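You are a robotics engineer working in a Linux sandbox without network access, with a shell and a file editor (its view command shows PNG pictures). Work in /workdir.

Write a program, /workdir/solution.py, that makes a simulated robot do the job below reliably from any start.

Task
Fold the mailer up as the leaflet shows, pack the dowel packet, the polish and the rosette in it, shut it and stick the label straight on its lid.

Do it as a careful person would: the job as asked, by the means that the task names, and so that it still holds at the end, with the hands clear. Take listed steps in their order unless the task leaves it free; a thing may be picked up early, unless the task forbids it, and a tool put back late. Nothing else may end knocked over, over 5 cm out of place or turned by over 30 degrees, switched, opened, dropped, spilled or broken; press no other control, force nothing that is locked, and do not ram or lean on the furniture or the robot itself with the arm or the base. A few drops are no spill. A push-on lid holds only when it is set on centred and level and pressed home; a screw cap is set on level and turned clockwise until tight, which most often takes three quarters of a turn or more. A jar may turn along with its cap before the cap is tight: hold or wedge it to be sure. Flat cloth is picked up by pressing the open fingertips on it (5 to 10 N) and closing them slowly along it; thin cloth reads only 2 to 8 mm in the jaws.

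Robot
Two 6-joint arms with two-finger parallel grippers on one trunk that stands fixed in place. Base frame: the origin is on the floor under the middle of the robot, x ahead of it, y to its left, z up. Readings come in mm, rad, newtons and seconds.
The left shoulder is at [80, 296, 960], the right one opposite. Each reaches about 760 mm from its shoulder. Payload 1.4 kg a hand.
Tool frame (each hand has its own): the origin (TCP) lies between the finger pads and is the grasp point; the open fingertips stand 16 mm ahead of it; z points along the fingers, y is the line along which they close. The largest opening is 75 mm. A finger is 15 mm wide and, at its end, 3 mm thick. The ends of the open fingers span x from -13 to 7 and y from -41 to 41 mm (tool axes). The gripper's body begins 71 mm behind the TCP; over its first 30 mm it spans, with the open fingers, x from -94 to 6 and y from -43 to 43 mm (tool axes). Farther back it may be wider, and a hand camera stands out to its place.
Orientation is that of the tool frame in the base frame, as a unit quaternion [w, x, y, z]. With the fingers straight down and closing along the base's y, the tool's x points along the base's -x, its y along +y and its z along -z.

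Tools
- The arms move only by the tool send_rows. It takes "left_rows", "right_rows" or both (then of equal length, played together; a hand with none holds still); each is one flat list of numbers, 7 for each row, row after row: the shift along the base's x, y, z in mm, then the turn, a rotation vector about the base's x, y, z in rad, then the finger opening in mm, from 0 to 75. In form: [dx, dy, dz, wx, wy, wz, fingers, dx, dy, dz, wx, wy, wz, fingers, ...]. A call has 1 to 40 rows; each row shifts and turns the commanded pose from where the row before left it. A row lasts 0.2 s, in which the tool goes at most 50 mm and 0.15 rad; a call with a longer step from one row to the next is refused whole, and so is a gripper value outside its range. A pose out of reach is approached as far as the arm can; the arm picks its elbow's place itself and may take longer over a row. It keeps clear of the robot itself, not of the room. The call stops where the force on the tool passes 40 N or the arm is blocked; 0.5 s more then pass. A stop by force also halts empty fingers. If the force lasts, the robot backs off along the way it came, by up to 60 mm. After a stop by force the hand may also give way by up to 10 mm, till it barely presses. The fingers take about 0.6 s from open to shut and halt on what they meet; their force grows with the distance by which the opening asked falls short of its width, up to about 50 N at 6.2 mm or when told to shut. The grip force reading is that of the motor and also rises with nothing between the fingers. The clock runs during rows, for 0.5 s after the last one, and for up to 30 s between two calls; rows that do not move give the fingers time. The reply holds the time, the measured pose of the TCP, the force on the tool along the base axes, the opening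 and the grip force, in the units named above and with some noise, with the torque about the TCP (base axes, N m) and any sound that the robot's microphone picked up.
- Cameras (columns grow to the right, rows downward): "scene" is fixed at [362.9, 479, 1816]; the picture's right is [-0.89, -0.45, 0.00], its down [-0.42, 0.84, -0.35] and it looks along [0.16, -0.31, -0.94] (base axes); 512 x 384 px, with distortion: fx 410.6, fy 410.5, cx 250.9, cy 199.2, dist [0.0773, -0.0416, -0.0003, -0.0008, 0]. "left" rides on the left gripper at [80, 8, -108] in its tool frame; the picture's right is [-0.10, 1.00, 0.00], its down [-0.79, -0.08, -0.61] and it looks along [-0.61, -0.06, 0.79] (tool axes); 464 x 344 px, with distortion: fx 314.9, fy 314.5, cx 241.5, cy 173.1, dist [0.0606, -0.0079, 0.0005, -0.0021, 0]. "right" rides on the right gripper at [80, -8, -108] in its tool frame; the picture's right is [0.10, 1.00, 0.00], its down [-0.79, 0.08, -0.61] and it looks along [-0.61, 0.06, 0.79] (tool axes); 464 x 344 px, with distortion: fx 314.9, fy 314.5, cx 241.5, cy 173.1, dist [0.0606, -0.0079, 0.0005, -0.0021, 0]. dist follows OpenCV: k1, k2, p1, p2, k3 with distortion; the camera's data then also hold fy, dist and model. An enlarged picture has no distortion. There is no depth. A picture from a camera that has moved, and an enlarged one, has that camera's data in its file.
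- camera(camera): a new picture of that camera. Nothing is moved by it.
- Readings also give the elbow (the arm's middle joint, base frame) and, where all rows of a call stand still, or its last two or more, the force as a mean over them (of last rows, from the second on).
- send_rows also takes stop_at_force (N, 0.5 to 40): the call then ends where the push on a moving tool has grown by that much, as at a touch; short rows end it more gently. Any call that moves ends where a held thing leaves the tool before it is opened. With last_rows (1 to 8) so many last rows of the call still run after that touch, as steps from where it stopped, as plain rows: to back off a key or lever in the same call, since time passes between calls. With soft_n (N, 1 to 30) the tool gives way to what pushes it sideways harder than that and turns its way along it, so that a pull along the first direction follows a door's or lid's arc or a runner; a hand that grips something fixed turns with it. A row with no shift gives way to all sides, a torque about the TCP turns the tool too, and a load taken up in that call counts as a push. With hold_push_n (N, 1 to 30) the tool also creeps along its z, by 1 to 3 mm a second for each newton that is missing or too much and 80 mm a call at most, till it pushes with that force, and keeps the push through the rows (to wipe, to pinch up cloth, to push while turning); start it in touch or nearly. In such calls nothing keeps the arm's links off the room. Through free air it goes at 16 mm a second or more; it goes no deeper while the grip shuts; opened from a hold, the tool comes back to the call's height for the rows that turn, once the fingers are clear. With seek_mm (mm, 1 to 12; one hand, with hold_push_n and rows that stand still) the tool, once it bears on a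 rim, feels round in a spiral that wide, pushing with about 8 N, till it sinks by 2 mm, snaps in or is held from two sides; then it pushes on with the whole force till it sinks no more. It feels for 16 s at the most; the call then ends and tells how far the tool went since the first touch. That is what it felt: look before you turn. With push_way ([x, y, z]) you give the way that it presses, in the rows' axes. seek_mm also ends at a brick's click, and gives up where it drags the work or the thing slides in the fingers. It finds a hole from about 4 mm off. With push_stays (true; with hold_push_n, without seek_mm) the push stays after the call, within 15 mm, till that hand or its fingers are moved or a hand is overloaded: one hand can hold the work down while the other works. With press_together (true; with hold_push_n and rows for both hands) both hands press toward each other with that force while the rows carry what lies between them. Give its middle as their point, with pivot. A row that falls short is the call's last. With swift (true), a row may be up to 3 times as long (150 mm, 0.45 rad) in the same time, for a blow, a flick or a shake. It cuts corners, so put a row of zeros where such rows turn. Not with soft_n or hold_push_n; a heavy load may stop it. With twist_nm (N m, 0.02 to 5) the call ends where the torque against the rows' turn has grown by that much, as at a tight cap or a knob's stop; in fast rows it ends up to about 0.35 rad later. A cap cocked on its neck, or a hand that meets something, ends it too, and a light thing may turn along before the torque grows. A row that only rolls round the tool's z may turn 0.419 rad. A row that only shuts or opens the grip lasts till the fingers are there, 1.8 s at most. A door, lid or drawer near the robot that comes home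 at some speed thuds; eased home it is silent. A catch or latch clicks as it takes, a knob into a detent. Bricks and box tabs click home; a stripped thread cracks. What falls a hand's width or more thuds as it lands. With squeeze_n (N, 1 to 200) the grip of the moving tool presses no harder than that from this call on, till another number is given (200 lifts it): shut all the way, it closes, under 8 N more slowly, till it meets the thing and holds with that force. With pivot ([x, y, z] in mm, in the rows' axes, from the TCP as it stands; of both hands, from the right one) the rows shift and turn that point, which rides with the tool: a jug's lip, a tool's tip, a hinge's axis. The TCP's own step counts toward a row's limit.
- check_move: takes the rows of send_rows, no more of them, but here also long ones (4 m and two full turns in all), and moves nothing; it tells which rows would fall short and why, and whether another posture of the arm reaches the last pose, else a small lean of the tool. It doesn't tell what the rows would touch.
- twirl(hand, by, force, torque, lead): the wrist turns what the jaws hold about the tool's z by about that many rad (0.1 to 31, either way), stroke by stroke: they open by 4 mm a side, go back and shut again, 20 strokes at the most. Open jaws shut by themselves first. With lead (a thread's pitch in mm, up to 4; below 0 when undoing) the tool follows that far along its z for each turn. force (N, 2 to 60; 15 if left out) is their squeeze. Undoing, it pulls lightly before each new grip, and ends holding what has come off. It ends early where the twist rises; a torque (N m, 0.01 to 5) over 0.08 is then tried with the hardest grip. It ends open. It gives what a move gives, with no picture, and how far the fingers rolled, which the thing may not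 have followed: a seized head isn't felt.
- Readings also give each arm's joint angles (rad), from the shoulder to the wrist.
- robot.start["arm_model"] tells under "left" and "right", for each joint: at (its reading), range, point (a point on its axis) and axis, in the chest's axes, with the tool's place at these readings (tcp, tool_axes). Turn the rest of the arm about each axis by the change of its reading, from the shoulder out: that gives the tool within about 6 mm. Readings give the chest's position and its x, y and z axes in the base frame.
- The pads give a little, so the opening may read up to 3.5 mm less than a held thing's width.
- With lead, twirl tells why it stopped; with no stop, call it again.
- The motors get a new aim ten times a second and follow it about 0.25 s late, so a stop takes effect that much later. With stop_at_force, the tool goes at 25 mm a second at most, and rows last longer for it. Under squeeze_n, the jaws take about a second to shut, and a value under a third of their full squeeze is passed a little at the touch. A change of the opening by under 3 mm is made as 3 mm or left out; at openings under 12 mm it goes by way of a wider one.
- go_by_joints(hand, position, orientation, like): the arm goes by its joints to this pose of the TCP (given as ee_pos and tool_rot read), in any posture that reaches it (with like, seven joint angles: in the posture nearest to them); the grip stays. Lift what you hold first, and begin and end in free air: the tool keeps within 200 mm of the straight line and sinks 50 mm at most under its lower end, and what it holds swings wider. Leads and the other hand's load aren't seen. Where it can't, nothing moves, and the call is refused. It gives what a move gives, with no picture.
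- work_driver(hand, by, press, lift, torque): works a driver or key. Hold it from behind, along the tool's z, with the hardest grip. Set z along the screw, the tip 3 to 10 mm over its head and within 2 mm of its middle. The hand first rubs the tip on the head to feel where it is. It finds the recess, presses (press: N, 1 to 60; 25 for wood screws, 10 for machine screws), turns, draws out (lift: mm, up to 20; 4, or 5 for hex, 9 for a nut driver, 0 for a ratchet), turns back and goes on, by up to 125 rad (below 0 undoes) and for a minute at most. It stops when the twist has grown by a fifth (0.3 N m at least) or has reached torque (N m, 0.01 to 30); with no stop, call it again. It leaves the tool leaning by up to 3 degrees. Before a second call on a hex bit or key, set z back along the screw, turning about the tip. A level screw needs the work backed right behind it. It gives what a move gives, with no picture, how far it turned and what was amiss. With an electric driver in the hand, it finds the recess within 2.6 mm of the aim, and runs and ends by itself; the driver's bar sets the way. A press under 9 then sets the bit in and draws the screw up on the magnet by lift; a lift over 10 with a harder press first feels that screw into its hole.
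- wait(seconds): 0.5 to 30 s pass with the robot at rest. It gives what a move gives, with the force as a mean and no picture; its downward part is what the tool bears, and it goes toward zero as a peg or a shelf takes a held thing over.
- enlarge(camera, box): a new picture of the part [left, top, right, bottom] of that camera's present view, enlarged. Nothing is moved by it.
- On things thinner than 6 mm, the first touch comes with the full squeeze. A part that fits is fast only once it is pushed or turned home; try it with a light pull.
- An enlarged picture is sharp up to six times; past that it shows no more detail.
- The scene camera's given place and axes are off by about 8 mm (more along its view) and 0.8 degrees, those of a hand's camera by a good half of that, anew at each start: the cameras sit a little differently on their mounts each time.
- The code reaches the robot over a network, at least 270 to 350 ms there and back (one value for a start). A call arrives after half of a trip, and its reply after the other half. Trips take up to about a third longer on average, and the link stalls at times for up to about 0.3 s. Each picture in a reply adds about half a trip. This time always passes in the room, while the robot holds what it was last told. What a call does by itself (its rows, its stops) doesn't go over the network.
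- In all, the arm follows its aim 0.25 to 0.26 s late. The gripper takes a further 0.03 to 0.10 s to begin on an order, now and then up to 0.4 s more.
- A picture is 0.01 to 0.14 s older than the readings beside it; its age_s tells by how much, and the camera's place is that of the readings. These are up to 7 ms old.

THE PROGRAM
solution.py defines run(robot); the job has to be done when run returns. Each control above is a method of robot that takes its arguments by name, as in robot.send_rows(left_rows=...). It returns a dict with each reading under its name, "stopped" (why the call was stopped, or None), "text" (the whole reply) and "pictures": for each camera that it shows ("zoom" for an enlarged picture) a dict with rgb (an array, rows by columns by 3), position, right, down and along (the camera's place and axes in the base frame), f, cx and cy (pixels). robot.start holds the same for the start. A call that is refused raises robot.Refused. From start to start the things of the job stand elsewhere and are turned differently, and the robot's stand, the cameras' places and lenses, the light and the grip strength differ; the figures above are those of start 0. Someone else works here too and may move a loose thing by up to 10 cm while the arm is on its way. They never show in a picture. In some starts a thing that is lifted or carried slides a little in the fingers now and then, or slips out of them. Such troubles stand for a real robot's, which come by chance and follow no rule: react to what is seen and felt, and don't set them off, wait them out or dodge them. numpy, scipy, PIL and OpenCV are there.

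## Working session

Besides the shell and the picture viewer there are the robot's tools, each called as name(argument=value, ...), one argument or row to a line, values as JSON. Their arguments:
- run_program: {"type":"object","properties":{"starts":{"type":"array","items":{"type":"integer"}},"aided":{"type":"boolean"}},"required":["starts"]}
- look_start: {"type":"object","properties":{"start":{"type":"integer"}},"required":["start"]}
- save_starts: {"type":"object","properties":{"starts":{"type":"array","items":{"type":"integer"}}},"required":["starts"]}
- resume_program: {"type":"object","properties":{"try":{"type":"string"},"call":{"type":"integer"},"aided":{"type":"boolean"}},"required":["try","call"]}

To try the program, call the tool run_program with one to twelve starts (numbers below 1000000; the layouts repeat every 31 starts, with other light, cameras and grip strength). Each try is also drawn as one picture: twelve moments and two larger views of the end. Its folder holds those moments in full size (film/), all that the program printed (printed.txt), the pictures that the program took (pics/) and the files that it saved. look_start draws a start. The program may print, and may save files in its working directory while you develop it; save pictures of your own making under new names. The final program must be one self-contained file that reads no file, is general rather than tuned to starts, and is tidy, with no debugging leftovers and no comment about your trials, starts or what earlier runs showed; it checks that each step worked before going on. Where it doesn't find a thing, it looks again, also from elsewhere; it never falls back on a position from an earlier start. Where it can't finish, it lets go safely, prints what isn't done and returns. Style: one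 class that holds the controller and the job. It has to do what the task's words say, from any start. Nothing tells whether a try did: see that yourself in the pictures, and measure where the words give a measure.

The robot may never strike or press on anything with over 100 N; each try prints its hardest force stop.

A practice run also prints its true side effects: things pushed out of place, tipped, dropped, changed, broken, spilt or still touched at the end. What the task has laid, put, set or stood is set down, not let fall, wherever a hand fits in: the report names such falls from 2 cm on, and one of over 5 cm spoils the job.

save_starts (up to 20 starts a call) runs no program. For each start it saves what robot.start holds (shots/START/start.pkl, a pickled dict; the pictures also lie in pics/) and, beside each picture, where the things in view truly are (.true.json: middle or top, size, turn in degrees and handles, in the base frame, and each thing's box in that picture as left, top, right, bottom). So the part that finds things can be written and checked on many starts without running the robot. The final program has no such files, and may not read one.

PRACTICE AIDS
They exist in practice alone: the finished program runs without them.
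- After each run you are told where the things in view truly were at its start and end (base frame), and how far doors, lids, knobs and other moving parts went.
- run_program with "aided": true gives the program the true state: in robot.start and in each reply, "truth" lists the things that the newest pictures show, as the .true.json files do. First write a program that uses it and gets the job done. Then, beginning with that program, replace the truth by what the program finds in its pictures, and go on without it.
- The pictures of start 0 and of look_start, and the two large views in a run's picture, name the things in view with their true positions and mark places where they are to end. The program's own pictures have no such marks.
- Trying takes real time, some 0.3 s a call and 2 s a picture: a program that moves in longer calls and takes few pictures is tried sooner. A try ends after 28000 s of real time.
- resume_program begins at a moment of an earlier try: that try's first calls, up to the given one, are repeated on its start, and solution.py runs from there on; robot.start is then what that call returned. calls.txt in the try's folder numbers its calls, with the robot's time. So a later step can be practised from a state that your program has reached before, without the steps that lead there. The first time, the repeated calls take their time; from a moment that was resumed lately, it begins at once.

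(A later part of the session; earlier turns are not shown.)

```bash
cd /workdir/dev; cat src/45_inspect.py src/50_plan.py
```

```text
    # ---------------------------------------------------------------- inspecting the folds

    def likeness(self, pics, fit):
        """How well a fit explains the pictures' edges and their card-coloured parts."""
        total, frames = (fit["hit"] - 0.5).sum(), panel_frames(fit["angles"])
        for pic, (eye, R) in zip(pics, fit["cameras"]):
            if "card" not in pic:
                uv = np.argwhere(pic["hidden"][::7, ::7] == 0)[:, ::-1] * 7.0
                _, red, yellow = self.tints(pic)
                card = np.clip(np.minimum(red / 0.08, yellow / 0.12), 0, 1)
                pic["card"] = rays(uv, pic) @ pic["R"], sample(card, uv) - 0.5
            total += 0.6 * pic["card"][1][cast(eye, pic["card"][0] @ R.T, frames)[0] >= 0].sum()
        return total

    def match(self, pics, starts, names):
        """The fit that explains the pictures best; where a panel fits badly, its crease is tried at other angles."""
        def attempt(start, reaches, shift):
            caught = {f"{side} {end} ear" for side in SIDES for end in ("front", "back")
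                      if start["angles"][f"{side} outer wall"] > 75}
            hinges = {name: 5 for name in NAMES[1:] if name in names or abs(start["angles"][name]) > 3}
            fit = self.fit_edges(pics, reaches, shift, {n: s for n, s in hinges.items() if n not in caught}, start)
            return {**fit, "score": self.likeness(pics, fit)}

        best = max((attempt(start, (16, 10, 6, 3, 2), (6, 2)) for start in starts), key=lambda fit: fit["score"])
        for name in NAMES[1:] * 2:
            own, carried = best["hit"][best["panel"] == NAMES.index(name)], best["hit"][RIDES[name][best["panel"]]]
            if all(hits.sum() >= 0.6 * len(hits) - 1 for hits in (own, carried)) and (len(own) > 5 or name not in names):
                continue
            lever = ((RIM[RIDES[name][OWNER]] - PANELS[name]["hinge"]) @ PANELS[name]["out"]).max()
            angles = np.arange(-12 * name.endswith("ear"), 116, np.clip(1100 / lever, 7, 16))
            fits = [attempt({**best, "angles": {**best["angles"], name: a}}, (9, 3), (1, 0.3)) for a in angles]
            fit = attempt(max(fits, key=lambda fit: fit["score"]), (9, 5, 3, 2), (3, 1))
            if fit["score"] > best["score"] + 3:
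                best = fit
        return attempt(best, (3, 2), (3, 1))

    def viewpoints(self, names):
        """Hands and postures from which these flaps show their angles well, the best first."""
        M, origin = box_frame(self.place)
        frames, groups = panel_frames(self.angles), {True: [], False: []}
        for name, (R, t) in frames.items():
            rim = PANELS[name]["rim"][::3] @ R.T + t
            groups[bool(set(PANELS[name]["chain"]) & set(names))].append(np.c_[rim, np.tile(R[:, 2], (len(rim), 1))])
        anchor = np.concatenate(groups[False])
        flaps, found = np.concatenate(groups[True] or [anchor]), []
        liking = (0, 1, 1, 0.3) if names else (0, 0.5, 0.9, 1)
        for hand in SIDES:
            q, eyes, Rs = self.views(hand, origin + M @ flaps[:, :3].mean(0), 40, (250, 430), 2000)
            eyes, Rs = (eyes - origin) @ M, M.T @ Rs
            sights = flaps[:, :3] - eyes[:, None]
            facing = np.abs(dot(unit(sights), flaps[:, 3:]))
            worth = self.in_view(hand, flaps[:, :3], eyes, Rs) * np.interp(facing, (0.2, 0.4, 0.75, 1), liking)
            worth *= np.interp(np.linalg.norm(sights, axis=-1), (250, 500), (1, 0.4))
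            worth *= (0.3 + np.minimum(self.in_view(hand, anchor[:, :3], eyes, Rs).mean(1), 0.7))[:, None]
            for i in np.argsort(-worth.mean(1))[:25]:
                clear = cast(eyes[i], sights[i], frames)[1] > 0.96
                found.append(((worth[i] * clear).mean() - 0.03 * np.abs(q[i] - self.aim[hand]).max(), hand, q[i]))
        return [view[1:] for view in sorted(found, key=lambda view: -view[0])]

    def inspect(self, *outcomes):
        """Find the mailer's place and folds, from above and if need be with a hand's camera; outcomes are guesses."""
        names, tried = list({name for outcome in outcomes for name in outcome}), []
        starts = [dict(place=self.place, angles={**self.angles, **outcome}) for outcome in (*outcomes, {})]
        self.park(*SIDES)
        pics = [self.zoom(box_frame(self.place)[1] + 30 * Z, 560)]
        fit = max((self.fit_edges(pics, (16, 10, 6, 3, 2), (8, 3), start=start) for start in starts),
                  key=lambda fit: fit["hit"].sum())
        if fit["hit"].mean() < 0.4:
            found = self.find_blank(self.zoom(box_frame(self.place)[1], 900), np.arange(-48, 49, 4) + self.place[2])
            if found is not None:
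                starts += [{**start, "place": found} for start in starts]
                pics = [self.zoom(box_frame(found)[1] + 30 * Z, 560)]
        while True:
            fit = self.match(pics, starts, names)
            doubtful = [name for name in names if fit["spread"].get(name, 0) > 2 or fit["angles"][name] < 25 and not tried
                        or fit["hit"][RIDES[name][fit["panel"]]].sum() < 0.5 * RIDES[name][fit["panel"]].sum()]
            self.note("match", len(pics), fit["hit"].mean() * 100, fit["score"], doubtful)
            if fit["hit"].mean() > 0.5:
                self.place, self.angles = fit["place"], fit["angles"]
                if not doubtful or len(tried) == 2:
                    return
            if len(tried) == 4 or not self.look_over(doubtful, tried):
                if fit["hit"].mean() > 0.5:
                    return
                raise Failure("the mailer cannot be made out")
            pics.append(self.look(tried[-1][0]))
            starts = [fit] + [{**start, "place": self.place} for start in starts[:len(outcomes) + 1]]

    def look_over(self, names, tried):
        """Take a hand's camera to a view of these flaps that is not among those tried."""
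        for hand, q in self.viewpoints(names):
            if not any(hand == other and np.abs(q - done).max() < 0.4 for other, done in tried):
                try:
                    self.park(OTHER[hand])
                    self.travel(hand, q, 75)
                except Failure:
                    continue
                tried.append((hand, q))
                return True
        return False

    def refine(self, hand):
        """Till a hand is parked, correct its calibration by how its own camera sees the mailer."""
        pic = self.look(hand)
        fit = self.fit_edges([pic], (14, 9, 6, 4, 3, 2))
        (eye, R), (M, origin), tip = fit["cameras"][0], box_frame(self.place), self.pose(hand)[0]
        error = origin + M @ (eye + R @ ((tip - pic["at"]) @ pic["R"])) - tip
        self.note("refine", hand, error @ M, fit["hit"].sum(), len(fit["hit"]))
        if fit["hit"].sum() > max(20, 0.55 * len(fit["hit"])) and np.linalg.norm(error) < 9:
            self.fix[hand][6:9] += error
            self.corrected[hand] += error

    # ---------------------------------------------------------------- planning

    def lay_out(self, angles, script, choices, areas=()):
        """All the ways of a piece of work, one for each (drawback, settings), and all holds for the other hand."""
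        ways = [script(*settings) for _, *settings in choices]
        cards = [card_points({**angles, **s["folds"]}) for s in ways[0]]
        work = {key: np.array([[s[key] for s in way] for way in ways], float) for key in ("tip", "R", "opening", "force")}
        return dict(work, settings=choices, ways=ways, cards=[cKDTree(card) for card in cards],
                    cost=np.array([choice[0] for choice in choices], float), holds=areas and self.holds(areas, cards))

    @staticmethod
    def holds(areas, cards, count=12000):
        """Ways to press on one of some areas (x and y limits, height, drawback), clear of the moving card."""
        rng = np.random.default_rng(1)
        opening = rng.choice((0.0, 36.0, 62.0), count)
        angles = rng.uniform((0, -58, -180), (360, 58, 180), (count, 3))
        angles[opening > 0, 2] = 0
        Rs = Rotation.from_euler("ZYZ", angles, degrees=True).as_matrix() @ DOWN
        area, half = np.array(areas, float)[rng.integers(len(areas), size=count)], np.abs(Rs[:, :2, 1].T * opening / 2).T
        low, high = np.sort(area[:, :4].reshape(-1, 2, 2)).transpose(2, 0, 1) + [half, -half]
        tips = np.c_[low + rng.random((count, 2)) * (high - low), area[:, 4] + [sole(R) for R in Rs]]
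        holds = dict(tip=np.stack([tips, tips + 10 * Z - 35 * Rs[..., 2]], 1), R=np.stack([Rs, Rs], 1),
                     opening=np.c_[opening, opening], cost=np.abs(angles[:, 1]) / 15 + area[:, 5] + 2 * (opening == 0))
        swept = cKDTree(np.unique(np.concatenate(cards).round(), axis=0))
        local = HAND[:, :3] + np.multiply.outer(opening / 2, HAND[:, 3])[..., None] * Y
        balls = holds["tip"][:, :, None] + (local @ Rs.transpose(0, 2, 1))[:, None]
        gap = swept.query(balls, distance_upper_bound=80)[0] - CARD / 2 + TOUCH[:len(HAND)] - HAND[:, 4]
        moving = [card[np.abs(card - cards[0]).max(1) > 1] for card in cards]
        moving = cKDTree(np.concatenate(moving + [cards[0][cards[0][:, 2] > area[:, 4].max() + 6]]))
        fingers = moving.query(balls[:, :, :22], distance_upper_bound=40)[0] - HAND[:22, 4]
        k = np.flatnonzero((gap.min((1, 2)) > 4) & (fingers.min((1, 2)) > 5) & (high >= low).all(1))[:700]
        return dict({key: value[k] for key, value in holds.items()}, cards=[swept, swept])

    def rate(self, hand, options, place):
        """The options that this hand can do at a place: their numbers, their room to spare and the arm's balls."""
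        M, origin = box_frame(place)
        q, slack = self.solve(hand, origin + options["tip"] @ M.T, M @ options["R"])
        k = np.flatnonzero(slack.min(1) > 0.07)
        balls = self.balls(hand, q[k], options["opening"][k])
        spare = 80 * slack[k].min(1)
        for i, card in enumerate(options["cards"]):
            spare = np.minimum(spare, self.gaps(balls[:, i], card, place, touch=TOUCH).min(1))
        return k[spare > 3], spare[spare > 3], balls[spare > 3]

    def choose(self, work, place, hands=SIDES):
        """The best hand, way and hold for a piece of work at a place, or None."""
        holds, best, (M, origin) = work["holds"], dict(score=-np.inf), box_frame(place)
        for hand in hands:
            k, spare, balls = self.rate(hand, work, place)
            if len(k) and holds:
                j, free, others = self.rate(OTHER[hand], holds, place)
                free = np.minimum(free, origin[0] + holds["tip"][j, 0] @ M[0] - self.edge - 5)
                if not len(j):
                    continue
                first = np.argsort(holds["cost"][j] - np.minimum(free, 15))[:300]
                j, free, others = j[first], free[first], others[first]
            merits = np.minimum(spare, 15) - work["cost"][k]
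            for i in np.argsort(-merits)[:12]:
                plan = dict(settings=work["settings"][k[i]], hand=hand, way=work["ways"][k[i]], score=merits[i])
                if merits[i] <= best["score"]:
                    break
                if not holds:
                    best = plan
                    continue
                path, radii = balls[i].reshape(-1, 3), np.tile(RADII, len(balls[i]))
                apart = (cdist(others[:, 0].reshape(-1, 3), path) - radii).min(1).reshape(len(j), -1)
                apart = np.minimum((apart - RADII).min(1) - 13, free)
                press = needed_press(holds["tip"][j, 0], work["tip"][k[i]], work["force"][k[i]])
                scores = merits[i] + np.minimum(apart, 15) - 15 - holds["cost"][j] - np.maximum(press - 9, 0)
                scores[(apart < 3) | (press > 24)] = -np.inf
                for n in np.argsort(-scores)[:8]:
                    if scores[n] <= best["score"]:
                        break
                    hold = [stop(tip, holds["R"][j[n], 0], holds["opening"][j[n], 0]) for tip in holds["tip"][j[n]]]
                    force = np.clip(1.7 * press[n], 15, 22)
                    sunk = self.sunk(OTHER[hand], origin + M @ hold[0]["tip"], M @ hold[0]["R"], force)
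                    if ((np.minimum(self.clearance(sunk), (cdist(sunk, path) - radii).min(1)) - RADII)[22:UPPER_ARM] > 0).all():
                        best = dict(plan, hold=hold, press=force, score=scores[n])
        return best if "way" in best else None

    def sunk(self, hand, tip, R, force):
        """The balls of an arm as it is commanded in order to press down: the robot keeps these clear of itself."""
        q = self.solve(hand, tip, R)[0]
        return self.balls(hand, q - force * self.true_pose(hand, q)[2][2] / STIFFNESS, 0.0)

    def handles(self):
        """Grips by which the mailer can be slid: a press on its base, the raised front wall's notch, or that wall."""
        angle = self.angles["front wall"]
        if angle < 14:
            return [stop(vec(0, y, CARD + 3), None) for y in (0, -75)]
        if angle < 60:
            notch = PANELS["front wall"]["hinge"] + turn(X, -angle) @ vec(0, -46.5, 0)
            return [stop(notch + R @ vec(-7, 0, 8), R, 17) for roll, pitch in product((0, -16, 16), (-18, 0, 18))
                    for R in [turn(Y, roll) @ turn(X, pitch) @ tool_axes(-Z, X)]]
        return [stop(vec(x, -51.6, 36), turn(Y, lean) @ pusher(Y, 0, 0, flip), 24) for flip in SIDES.values()
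                for x, lean in ((-30, 0), (30, 25), (-30, -25))]

    def handle_pose(self, hand, grip, Ms, origins):
        tips = origins + Ms @ grip["tip"]
        return tips, reaching(self.chain[hand]["foot"], tips) if grip["R"] is None else Ms @ grip["R"]

    def routes(self):
        """All places to which the mailer can be slid, what that costs, and a function that gives the legs there."""
        axes = [self.place[i] + step * np.arange(np.floor((low - self.place[i]) / step), (high - self.place[i]) / step + 1)
                for i, (low, high, step) in enumerate([(self.edge - 20, 580, 15), (-130, 440, 15)])]
        axes.append(self.place[2] + 7.5 * np.arange(48))
        cells = np.stack(np.meshgrid(*axes, indexing="ij"), -1)
        shape, cells = cells.shape[:3], cells.reshape(-1, 3)
        start = np.abs(cells - self.place).sum(1).argmin()
        Ms, origins = Rotation.from_euler("z", cells[:, 2:], degrees=True).as_matrix(), cells * [1, 1, 0] + TABLE * Z

        card = card_points(self.angles)
        balance = Ms[:, 0] @ card.mean(0) + origins[:, 0] - self.edge
        clearance = np.minimum(balance - 20, 30)
        rim = np.concatenate([PANELS[name]["rim"] @ R.T + t for name, (R, t) in panel_frames(self.angles).items()])
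        for point in rim[np.unique(np.round(rim / 20), axis=0, return_index=True)[1]]:
            points = Ms @ point + origins
            clearance = np.minimum(clearance, self.clearance(points) - 3)
        valid = np.flatnonzero(clearance >= min(10, clearance[start] - 2))

        tree, edges = cKDTree(card), []
        modes = [(hand, grip) for hand, grip in product(SIDES, self.handles())
                 if grip["R"] is None or (tree.query(grip["tip"] + HAND[22:, :3] @ grip["R"].T)[0] > HAND[22:, 4] + 6).all()]
        size, number = len(cells), np.arange(len(cells)).reshape(shape)
        for m, (hand, grip) in enumerate(modes, 1):
            tips, Rs = self.handle_pose(hand, grip, Ms[valid], origins[valid])
            q, slack = self.solve(hand, tips, Rs)
            slack = np.minimum(slack, self.solve(hand, tips - 45 * Rs[..., 2], Rs)[1])
            k = (slack > 0.08) & ((grip["R"] is not None) | (cells[valid, 2] == cells[start, 2]))
            k &= (grip["R"] is not None) | (origins[valid, 0] + Ms[valid, 0] @ grip["tip"] > self.edge + 15)
            balls = self.balls(hand, q[k], grip["opening"])
            wrist = (balls[:, len(HAND):][:, :3] - origins[valid[k], None]) @ Ms[valid[k]]
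            k[k] = (self.gaps(balls, touch=TOUCH).min(1) > 5) & (tree.query(wrist, distance_upper_bound=52)[0] > 52).all(1)
            usable = np.zeros(size, bool)
            usable[valid[k]] = True
            here = valid[k]
            edges += [(here, here + m * size, np.full(len(here), 300.0 + m)), (here + m * size, here, np.ones(len(here)))]
            for step in product((-1, 0, 1), repeat=3):
                there = np.roll(number, step, (0, 1, 2)).ravel()[here]
                ok = usable[there] & (np.abs(cells[there] - cells[here])[:, :2].max(1) < 16) & any(step)
                weight = np.linalg.norm(np.multiply(step, (15, 15, 20))) * (1 + (30 - clearance[there[ok]]) / 10)
                edges.append((here[ok] + m * size, there[ok] + m * size, weight))
        a, b, weight = (np.concatenate(part) for part in zip(*edges))
        cost, previous = dijkstra(csr_matrix((weight, (a, b)), ((len(modes) + 1) * size,) * 2), indices=start,
                                  return_predecessors=True)
        k = np.flatnonzero(np.isfinite(cost[:size]) & (clearance > 14) & (balance > 50))

        def first_leg(i):
            nodes = [k[i]]
            if k[i] == start:
                return None
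            while nodes[0] != start:
                nodes.insert(0, previous[nodes[0]])
            nodes = np.array(nodes[1:])
            end = np.flatnonzero(nodes < size)[0]
            path = cells[nodes[:end] % size]
            path[:, 2] = np.unwrap(path[:, 2], period=360)
            return *modes[nodes[0] // size - 1], path

        return cells[k], cost[k] + 15 * (30 - clearance[k]), first_leg

    def best_place(self, works, places, costs):
        """The number of the place that suits the first piece of work and as many of the next as can be."""
        pool = self.rng.permutation(len(places))[:2500]
        Ms = Rotation.from_euler("z", places[pool, 2:], degrees=True).as_matrix()
        origins, ease, going = places[pool] * [1, 1, 0] + TABLE * Z, -costs[pool] / 1500, np.ones(len(pool), bool)
        for work in works:
            few, best = self.rng.permutation(len(work["ways"]))[:40], np.zeros(len(pool))
            tips, Rs = work["tip"][few, 1::3], work["R"][few, 1::3]
            for hand in SIDES:
                slack = self.solve(hand, origins[going, None, None] + np.einsum("pij,wsj->pwsi", Ms[going], tips),
                                   Ms[going, None, None] @ Rs)[1].min(2)
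                best[going] = np.maximum(best[going], np.clip(slack - 0.05, 0, 0.2).sum(1))
            going &= best > 0
            ease += going * (2 + np.minimum(best, 2) / 2)
        tried, best = [], (0, None)
        for i in pool[np.argsort(-ease)]:
            if len(tried) >= (40 if best[0] > 50 * len(works) else 120):
                break
            if any(np.abs(np.r_[places[i, :2] - p[:2], 3 * wrap(places[i, 2] - p[2])]).max() < 25 for p in tried):
                continue
            tried.append(places[i])
            total = -costs[i] / 150
            for n, work in enumerate(works):
                plan = total + 75 * (len(works) - n) > best[0] and self.choose(work, places[i])
                if not plan:
                    break
                total += 60 + plan["score"]
            if total > best[0]:
                best = total, i
        self.note("best", best[0], len(works), len(tried))
        return best[1]
```

```bash
cd /workdir/dev; cat src/60_fold.py src/70_do.py src/80_job.py
```

```text
    # ---------------------------------------------------------------- the ways of the fingers

    @staticmethod
    def base_area(xs=(-70, 70), ys=(-36, 36)):
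        return [(*xs, *ys, CARD, 0)]

    @staticmethod
    def side_areas(angles):
        """Where the side walls can be held down: flat on the table, or on their tops once they are rolled."""
        return [(s * inner, s * outer, -38, 38, z, drawback) for side, s in SIDES.items()
                for inner, outer, z, drawback, ready in [(103, 140, CARD, 2, angles[f"{side} outer wall"] < 4),
                                                         (158, 190, CARD, 3, angles[f"{side} outer wall"] < 4),
                                                         (87, 92.4, 56, 1, angles[f"{side} inner wall"] > 80)] if ready]

    def scoop_work(self, angles, name):
        """The pad of an open finger catches the far edge of a row of flat panels and lifts them round a crease."""
        panel = PANELS[name]
        push, reach = -panel["out"], ROWS[name][1]

        def script(across, lean, flip):
            R = pusher(push, 5, lean, flip)
            hinge = (panel["hinge"] + across * panel["axis"] + flip * 35 * R[:, 1]) * [1, 1, 0] + sole(R, 70) * Z
            way = [stop(hinge - (reach + 5) * push + height * Z, R, 70) for height in (40, 0)]
            for angle in np.linspace(0, 40, 6):
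                tipped = turn(panel["axis"], angle)
                force = tipped @ (5 * push + (angle > 0) * panel["moment"] / reach * Z)
                way.append(stop(hinge - reach * tipped @ push, R, 70, {name: angle}, force))
            return way

        choices = [(abs(lean) / 8, *rest, lean, flip) for *rest, lean, flip in
                   product((-27, 27), (-24, -12, 0, 12, 24), (1, -1))]
        return self.lay_out(angles, script, choices, self.base_area())

    def notch_work(self, angles):
        """The fingers spread in the front wall's notch and lift the wall."""
        hinge = PANELS["front wall"]["hinge"]

        def script(share, lean, flip):
            R = pusher(X, 0, lean, flip)
            way = [stop(vec(0, -105, height), R) for height in (40, 0)]
            for angle in np.linspace(0, 45, 6):
                tipped = turn(X, -angle)
                grip = hinge + tipped @ (-46 * Y)
                held = turn(X, -share * angle)
                way.append(stop(grip + held @ vec(0, -6.4, -1.5), held @ R, 18, {"front wall": angle},
                                tipped @ Z * min(angle / 8, 1) * PANELS["front wall"]["moment"] / 46))
            return way

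        choices = [(10 * (0.6 - share) + abs(lean) / 3, share, lean, flip)
                   for share, lean, flip in product((0.6, 0.4, 0.2), (-2, -8, -15), (1, -1))]
        return self.lay_out(angles, script, choices, self.base_area(ys=(-30, 15)))

    @staticmethod
    def swing_way(angles, name, top, across, tilts, lean, flip):
        """The shut fingers go under the end of a raised row of panels and push it round its first crease."""
        panel, rest, (last, length) = PANELS[name], angles[name], ROWS[name]
        way = []
        for angle in rest + (top - rest) * np.linspace(0, 1, int((top - rest) / 14) + 3) ** 1.2:
            reach = min(length - 13, np.interp(angle, (75, 120), (187, 80)))
            point = (panel["hinge"] + across * panel["axis"] + reach * panel["out"]) * [1, 1, 0]
            chain = [n for n in PANELS[last]["chain"][:-1] if (point - PANELS[n]["hinge"]) @ panel["out"] > 0]
            R = pusher(-panel["out"], np.interp(angle, (45, 130), tilts), lean, flip)
            push = spring(name, rest, angle) / (reach + 3)
            folds = {**bowed(angles, chain[:-1], point, push), name: angle}
            tip, normal = touching({**angles, **folds}, chain[0], point, R, 0)
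            tip[2] = max(tip[2], 1.5 + sole(R))
            way.append(stop(tip, R, 0, folds, push * normal))
        first = way[0]
        outside = first["tip"] + np.interp(rest, (15, 60), (26, 14)) * panel["out"] + 14 * max(-cos(rest), 0) * Z
        return [stop(outside + 45 * Z + 8 * panel["out"], first["R"]), stop(outside, first["R"])] + way

    def swing_work(self, angles, name, top):
        areas = self.side_areas(angles) + ([] if top > 130 else self.base_area())
        offsets = (-75, -30, 30, 75) if name == "front wall" else (-52, 0, 52)
        choices = [(abs(lean) / 10 + abs(tilts[0] - 45) / 5, across, tilts, lean, flip) for across, tilts, lean, flip in
                   product(offsets, ((45, 45), (45, 20), (35, 0)), (-35, -15, 0, 15, 35), (1, -1))]
        return self.lay_out(angles, lambda *settings: self.swing_way(angles, name, top, *settings), choices, areas)

    @staticmethod
    def upright(angles):
        """How far the back wall may rise without bringing the wings into the way of a side wall that is still straight."""
        straight = any(angles[f"{side} wall top"] + angles[f"{side} inner wall"] < 55 for side in SIDES)
        return max(89 - 0.53 * angles["lid"], 80) if straight else 90

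    def upright_work(self, angles, name):
        """A creased wall that has been pushed back is pushed upright: the back wall by way of a wing of its lid."""
        if name == "front wall":
            return self.swing_work(angles, name, 93)

        def script(side, tilt, lean, flip):
            R, way = pusher(-Y, tilt, -SIDES[side] * lean, flip), []
            for angle in np.linspace(angles[name] - 3, self.upright(angles) + 1, 6):
                tip, normal = touching({**angles, name: angle}, f"{side} wing", vec(SIDES[side] * 106, 165, 0), R, 0)
                way.append(stop(tip, R, 0, {name: angle}, 0.4 * normal))
            return [stop(way[0]["tip"] + 10 * Y - back * R[:, 2], R) for back in (45, 0)] + way

        choices = [(abs(lean - 50) / 10, side, tilt, lean, flip)
                   for side, tilt, lean, flip in product(SIDES, (-10, 5, 20, 35), (20, 35, 50, 65), (1, -1))]
        return self.lay_out(angles, script, choices, self.base_area() + self.side_areas(angles))

    def ear_work(self, angles, name, top):
        """The shut fingers sweep an ear round toward its wall, which gives way a little."""
        panel, rest, wall = PANELS[name], angles[name], PANELS[name]["parent"]
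        point, inward = vec(panel["hinge"][0], 1.05 * panel["hinge"][1], 0) + 31 * panel["out"], -PANELS[wall]["out"]
        steps = [{name: angle, wall: angles[wall] + np.interp(angle - rest, (0, 15), (0, 1))
                  * np.interp(angle, (20, 90, 150), (6, 0, -10))} for angle in np.linspace(rest, top, 10)]

        def script(slope, veer, roll):
            way = []
            for folds in steps:
                R = tool_axes(-panel["out"] * cos(slope) - Z * sin(slope), inward) @ turn(Z, roll)
                R = turn(cross(panel["out"], inward), np.interp(folds[name], (30, 130), veer)) @ R
                tip, normal = touching({**angles, **folds}, name, point, R, 0)
                way.append(stop(tip, R, 0, folds, normal * spring(name, rest, folds[name]) / 31))
            first = way[0]
            outside = first["tip"] + 10 * (panel["out"] * sin(rest) - inward * cos(rest))
            return [stop(outside - back * first["R"][:, 2], first["R"]) for back in (55, 0)] + way

        choices = [(abs(slope - 50) / 15 + abs(veer[0]) / 10 + (roll % 180 > 0), slope, veer, roll) for slope, veer, roll in
                   product((30, 42, 55, 70), ((0, 0), (0, 30), (-20, -20), (-20, 10), (15, 35)), range(0, 360, 45))]
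        return self.lay_out(angles, script, choices, self.base_area() + self.side_areas(angles))

    def tuck_work(self, angles, top):
        """The jaws grip the tuck by a corner and turn it about its crease."""
        def script(side, slant, flip):
            R = tool_axes(vec(-side * sin(slant), -cos(slant), 0), flip * Z)
            tip, way = vec(side * 48, 222, CARD / 2), []
            for angle in np.linspace(angles["tuck"], top, 7):
                frames = panel_frames({**angles, "tuck": angle})
                way.append(stop(frames["tuck"][0] @ tip + frames["tuck"][1], frames["tuck"][0] @ R, 0, {"tuck": angle}))
            first = way[0]
            return [stop(first["tip"] - back * first["R"][:, 2], first["R"], 36) for back in (60, 0)] + way

        choices = [(abs(slant - 60) / 15, side, slant, flip)
                   for side, slant, flip in product((1, -1), (30, 45, 60, 70, 80), (1, -1))]
        return self.lay_out(angles, script, choices, self.base_area() + self.side_areas(angles))

    def roll_work(self, angles, side):
        """The fingers raise a side wall; one pushes its inner part over and down, the other backs the outer part."""
        s, names = SIDES[side], [f"{side} {part}" for part in ("outer wall", "wall top", "inner wall")]
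        push, (outer, top, inner) = -s * X, (angles[name] for name in names)
        hooked = top + inner > 55
        # The two upper creases' angles, the pad's distance from the last one, the hand's tilt, room for the other pad.
        marks = [(top, inner, 34, 25, 1), ((top + 90) / 2, (inner + 90) / 2, 30, 15, 1)] if hooked else [
            (top, inner, 24, 12, 14), (95, inner + 10, 17, 12, 10)]
        steps = np.r_[np.linspace(*marks, 5 - hooked), np.linspace(marks[1], (90, 90, 30, 0, 2), 5 - hooked)[1:]]

        def raising(across, tilt, lean, flip):
            way = []
            for angle in np.linspace(outer - 3, 90, 5):
                R = pusher(push, np.interp(angle, (50, 90), (tilt - 10, 25)), lean, flip)
                pad, normal = touching({**angles, names[0]: angle}, names[0], vec(s * 130, across, 0), R, -flip)
                way.append(stop(pad + flip * 36 * R[:, 1], R, 72, {names[0]: angle}, normal * spring(names[0], outer, angle) / 40))
            first = way[0]
            return [stop(first["tip"] - 8 * push - back * first["R"][:, 2], first["R"], 72) for back in (50, 0)] + way

        def script(across, tilt, lean, flip):
            way = raising(across, tilt, lean, flip) if hooked else self.swing_way(
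                angles, names[0], 88, -s * across, (tilt, -20), lean / 2, flip)
            for *folds, reach, tilt, margin in steps:
                R, folds = pusher(push, tilt, lean, flip), dict(zip(names, (90, *folds)))
                pad, normal = touching({**angles, **folds}, names[2], vec(s * (153 + reach), across, 0), R, flip)
                opening = (max(94.7 - s * pad[0], 0) + margin) / cos(tilt)
                moment = spring(names[1], top, max(folds[names[1]], top + 5))
                way.append(stop(pad - flip * opening / 2 * R[:, 1], R, opening, folds, normal * moment / (reach + 5)))
            return way + [stop(way[-1]["tip"] - 55 * R[:, 2], R, 24, folds)]

        choices = [(lean / 15 + (45 - tilt) / 5 + abs(y) / 12, y, tilt, -s * lean, flip) for y, tilt, lean, flip in
                   product((-24, -12, 0, 12), (45, 35), (15, 25, 35, 45), (1, -1))]
        return self.lay_out(angles, script, choices, self.base_area((-10 * s, -70 * s)))

    # ---------------------------------------------------------------- working on the card

    def at(self, tip, R=None, opening=None, force=None, **_):
        """A stop for a move, from its values in the box's frame."""
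        M, origin = box_frame(self.place)
        pushes = force is not None and force.any()
        return origin + M @ tip, None if R is None else M @ R, opening, M @ force if pushes else None

    def tip(self, hand):
        M, origin = box_frame(self.place)
        return (self.pose(hand)[0] - origin) @ M

    def touch_down(self, hand, tip):
        """Lower the fingers till they bear on what lies at about this place; tells how much higher they are."""
        self.move(hand, self.at(tip + 8 * Z), step=12, exact=3)
        self.move(hand, self.at(tip + 3 * Z), exact=1.2)
        self.move(hand, self.at(tip, force=-3 * Z), self.at(tip, force=-5 * Z))
        self.st(hand, "touch")
        return (self.tip(hand)[2] - tip[2]) * Z

    def hold_down(self, hand, hold, force):
        tip = hold[0]["tip"]
        self.go(hand, *self.at(**hold[1])[:3])
        self.refine(hand)
        self.move(hand, self.at(tip + 5 * Z), step=12, exact=2.5)
        press = [self.at(tip, force=-share * force * Z) for share in (0, 0.3, 0.6, 1)]
        if self.move(hand, *press, step=6)["stopped"]:
            raise Failure(f"the {hand} hand cannot hold the mailer down")

    def lift_off(self, hand, hold):
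        self.move(hand, self.at(hold[0]["tip"] + 4 * Z), self.at(**hold[1]), step=12)

    def follow(self, hand, way, most=3.0):
        """Go along a way stop by stop, adding up to so much to the planned push; tells how many stops were reached."""
        extra = 0 * Z
        for i, s in enumerate(way + way[-1:]):
            stopped = self.move(hand, self.at(**{**s, "force": s["force"] + extra}), step=12)["stopped"]
            self.st(hand, f"{[round(a) for a in s['folds'].values()]} plan {s['force'].round(1)} extra {extra.round(1)}")
            self.watch()
            lag = s["tip"] - self.tip(hand)
            if stopped or np.linalg.norm(lag) > 17:
                return min(i, len(way))
            J = box_frame(self.place)[0].T @ self.true_pose(hand, self.aim[hand])[2][:3]
            extra = extra + 0.7 * np.linalg.solve(J / STIFFNESS @ J.T + 0.3 * np.eye(3), lag)
            extra *= min(1, most / np.linalg.norm(extra))
        return len(way)

    def swing(self, hand, way):
        self.move(hand, self.at(**way[1]), step=12, exact=1.5)
        reached = self.follow(hand, way[2:])
        self.peek()
        self.retrace(hand, way[:reached + 3])

    def retrace(self, hand, way):
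        """Go back along a way, so that the card springs back gently."""
        self.move(hand, *(self.at(**{**s, "force": None}) for s in way[-2::-1]), step=25)

    def roll(self, hand, way):
        """The jaws pinch the double wall and drag its inner part down till its tab clicks."""
        self.move(hand, self.at(**way[1]), step=12, exact=1.5)
        reached = self.follow(hand, way[2:-1])
        if reached < len(way) - 4:
            return self.retrace(hand, way[:reached + 3])
        self.move(hand, (None, None, 0), rest=4, squeeze_n=25)
        self.st(hand, "pinched")
        self.peek()
        tip = self.tip(hand)
        for force in (7,):
            self.move(hand, self.at(tip, force=-force * Z), rest=2)
            self.st(hand, "pressed")
            self.peek()
        self.move(hand, self.at(tip), (None, None, way[-1]["opening"]), rest=2)
        self.move(hand, self.at(**way[-1]))

    def scoop(self, hand, way):
        lift = self.touch_down(hand, way[1]["tip"])
        way = [{**s, "tip": s["tip"] + lift} for s in way]
        self.move(hand, self.at(way[2]["tip"], force=1.3 * way[2]["force"] - 3 * Z), step=3, rest=2)
        self.st(hand, "loaded")
        self.move(hand, *(self.at(**s) for s in way[2:]), step=5, rest=2)
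        self.st(hand, "up")
        self.peek()
        self.move(hand, self.at(way[-1]["tip"]), self.at(way[-1]["tip"] - 25 * unit(way[2]["force"])), step=8)

    def lift_by_notch(self, hand, way):
        tip = way[1]["tip"] + self.touch_down(hand, way[1]["tip"])
        self.look(hand, (170, 110, 310, 215))
        self.move(hand, self.at(tip, None, way[2]["opening"], vec(0, 1.5, -4)), step=3, rest=2)
        self.st(hand, "spread")
        self.look(hand, (170, 110, 310, 215))
        lift = (self.tip(hand)[2] - way[1]["tip"][2]) * Z
        way = [{**s, "tip": s["tip"] + lift} for s in way]
        self.follow(hand, way[3:])
        self.look(hand, (170, 110, 310, 215))
        self.peek()
        self.move(hand, *(self.at(**{**s, "force": None}) for s in way[-2:4:-1]))
        self.move(hand, (None, None, 0), rest=1)
        self.move(hand, self.at(self.tip(hand) + vec(0, -25, 25)))

    def carry_out(self, plan, action):
        """One hand holds the card down while the other works."""
        hand, hold = plan["hand"], plan["hold"]
        self.note("plan", hand, plan["settings"], plan["score"], hold[0]["tip"], hold[0]["R"][:, 2], hold[0]["R"][:, 1], hold[0]["opening"], plan["press"])
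        self.park(*SIDES)
        self.hold_down(OTHER[hand], hold, plan["press"])
        self.st(OTHER[hand], "hold")
        self.go(hand, *self.at(**plan["way"][0])[:3])
        self.refine(hand)
        action(hand, plan["way"])
        self.park(hand)
        self.lift_off(OTHER[hand], hold)

    def slide(self, hand, grip, path):
        """Take the mailer by a handle and slide it through a row of places."""
        def pose(place):
            return self.handle_pose(hand, grip, *box_frame(place))

        self.park(OTHER[hand])
        tip, R = pose(self.place)
        pressed, spread = grip["R"] is None, 0 < grip["opening"] < 20
        free, held = (0, grip["opening"]) if spread else (grip["opening"], 0)
        self.go(hand, tip - 45 * R[:, 2], R, free)
        self.refine(hand)
        path = uniform_filter1d(np.r_[[self.place], path[1:], path[-1:]], 3, axis=0, mode="nearest")
        self.move(hand, pose(self.place), step=12, exact=None if pressed else 1.2)
        self.move(hand, (*pose(self.place), held, -6 * Z if pressed else None), rest=1)
        self.st(hand, "taken")
        for first in range(1, len(path), 4):
            if spread and self.width(hand) > held - 0.6 or not spread and not pressed and self.width(hand) < 0.8:
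                break
            stops = []
            for place in path[first:first + 4]:
                ahead = unit(pose(place)[0] - pose(self.place)[0] + 1e-6)
                stops.append((*pose(place), held, 3 * ahead - 6 * Z if pressed else None))
                self.place = place
            self.move(hand, *stops, step=10)
            self.st(hand, "slid")
        tip, R = self.pose(hand)
        self.place = self.place + (tip - pose(self.place)[0]) * [1, 1, 0]
        self.move(hand, (tip, None, free), rest=1)
        self.move(hand, (tip - 35 * R[:, 2],))

    # ---------------------------------------------------------------- the job

    def next_fold(self, angles, best):
        """The fold that comes next: its name, its work, its action, and what should or may come of it."""
        def end_height(name):
            face, reach = ROWS[name]
            R, t = panel_frames(angles)[face]
            return (R @ ((PANELS[name]["hinge"] + reach * PANELS[name]["out"]) * [1, 1, 0]) + t)[2]

        def swing(name, top):
            return f"raise the {name}", lambda: self.swing_work(angles, name, top), self.swing, [{name: sprung(top)}]

        if end_height("front wall") < 5.5:
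            return "lift the front wall", lambda: self.notch_work(angles), self.lift_by_notch, [{"front wall": 15}]
        if best["front wall"] < 33:
            return swing("front wall", 88)
        if end_height("back wall") < 8:
            return "lift the lid", lambda: self.scoop_work(angles, "back wall"), self.scoop, [{"back wall": 0, "lid": 7}]
        if best["back wall"] < 82:
            return swing("back wall", 158)
        if best["front wall"] < 81:
            return swing("front wall", 166)
        for ear in (f"{side} {end} ear" for side in SIDES for end in ("back", "front")):
            if angles[ear] < 72:
                return (f"turn in the {ear}", lambda: self.ear_work(angles, ear, 158), self.swing,
                        [{ear: 92, PANELS[ear]["parent"]: 68}])
        for wall in ("back wall", "front wall"):
            if angles[wall] < (self.upright(angles) - 4 if wall == "back wall" else 79):
                return f"set the {wall} upright", lambda: self.upright_work(angles, wall), self.swing, [{wall: 86}]
        for side in SIDES:
            outer, top, inner = (f"{side} {part}" for part in ("outer wall", "wall top", "inner wall"))
            if end_height(outer) < 7 and angles[outer] < 45:
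                return f"lift the {outer}", lambda: self.scoop_work(angles, outer), self.scoop, [{outer: 12}]
            if angles[outer] < 85 or angles[top] + angles[inner] < 170:
                return (f"roll the {outer}", lambda: self.roll_work(angles, side), self.roll,
                        [dict(zip((outer, top, inner), folds)) for folds in ((90, 90, 90), (45, 45, 45), (45, 20, 10))])
        return None

    def relocate(self, works):
        """Slide the mailer to where the first of these pieces of work can be done, and as many more as can be."""
        target = None
        for _ in range(7):
            places, costs, first_leg = self.routes()
            if target is None:
                i = self.best_place(works, places, costs)
                if i is None:
                    raise Failure("there is no place at which the hands reach the mailer")
                target = places[i]
            offsets = np.c_[places[:, :2] - target[:2], 3 * wrap(places[:, 2] - target[2])]
            leg = first_leg(np.linalg.norm(offsets, axis=1).argmin())
            self.note("target", target, leg and (leg[0], len(leg[2]), leg[2][-1]))
            if leg is None:
                target = None
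                continue
            self.slide(*leg)
            self.check()
            if np.linalg.norm(np.r_[self.place[:2] - target[:2], 3 * wrap(self.place[2] - target[2])]) < 30:
                plan, target = self.choose(works[0], self.place), None
                if plan:
                    return plan
        raise Failure("the mailer could not be slid to where the hands reach it")

    def fold_once(self):
        """Make the next fold and see what came of it; tells its name, or None if all are made."""
        self.best = {name: max(self.best[name], angle) for name, angle in self.angles.items()}
        fold = self.next_fold(self.angles, self.best)
        if fold is None:
            return None
        name, lay_out, action, outcomes = fold
        works = [lay_out()]
        plan = self.choose(works[0], self.place)
        self.note("fold", name, plan and plan["score"])
        if plan is None or plan["score"] < -12:
            angles, best = self.angles, self.best
            while len(works) < 4:
                angles = {**angles, **fold[3][0]}
                best = {name: max(best[name], angle) for name, angle in angles.items()}
                if not (fold := self.next_fold(angles, best)):
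                    break
                works.append(fold[1]())
            plan = self.relocate(works)
            self.mark("relocated")
        self.carry_out(plan, action)
        self.mark("done")
        self.check(*outcomes)
        self.mark(name)
        return name
```

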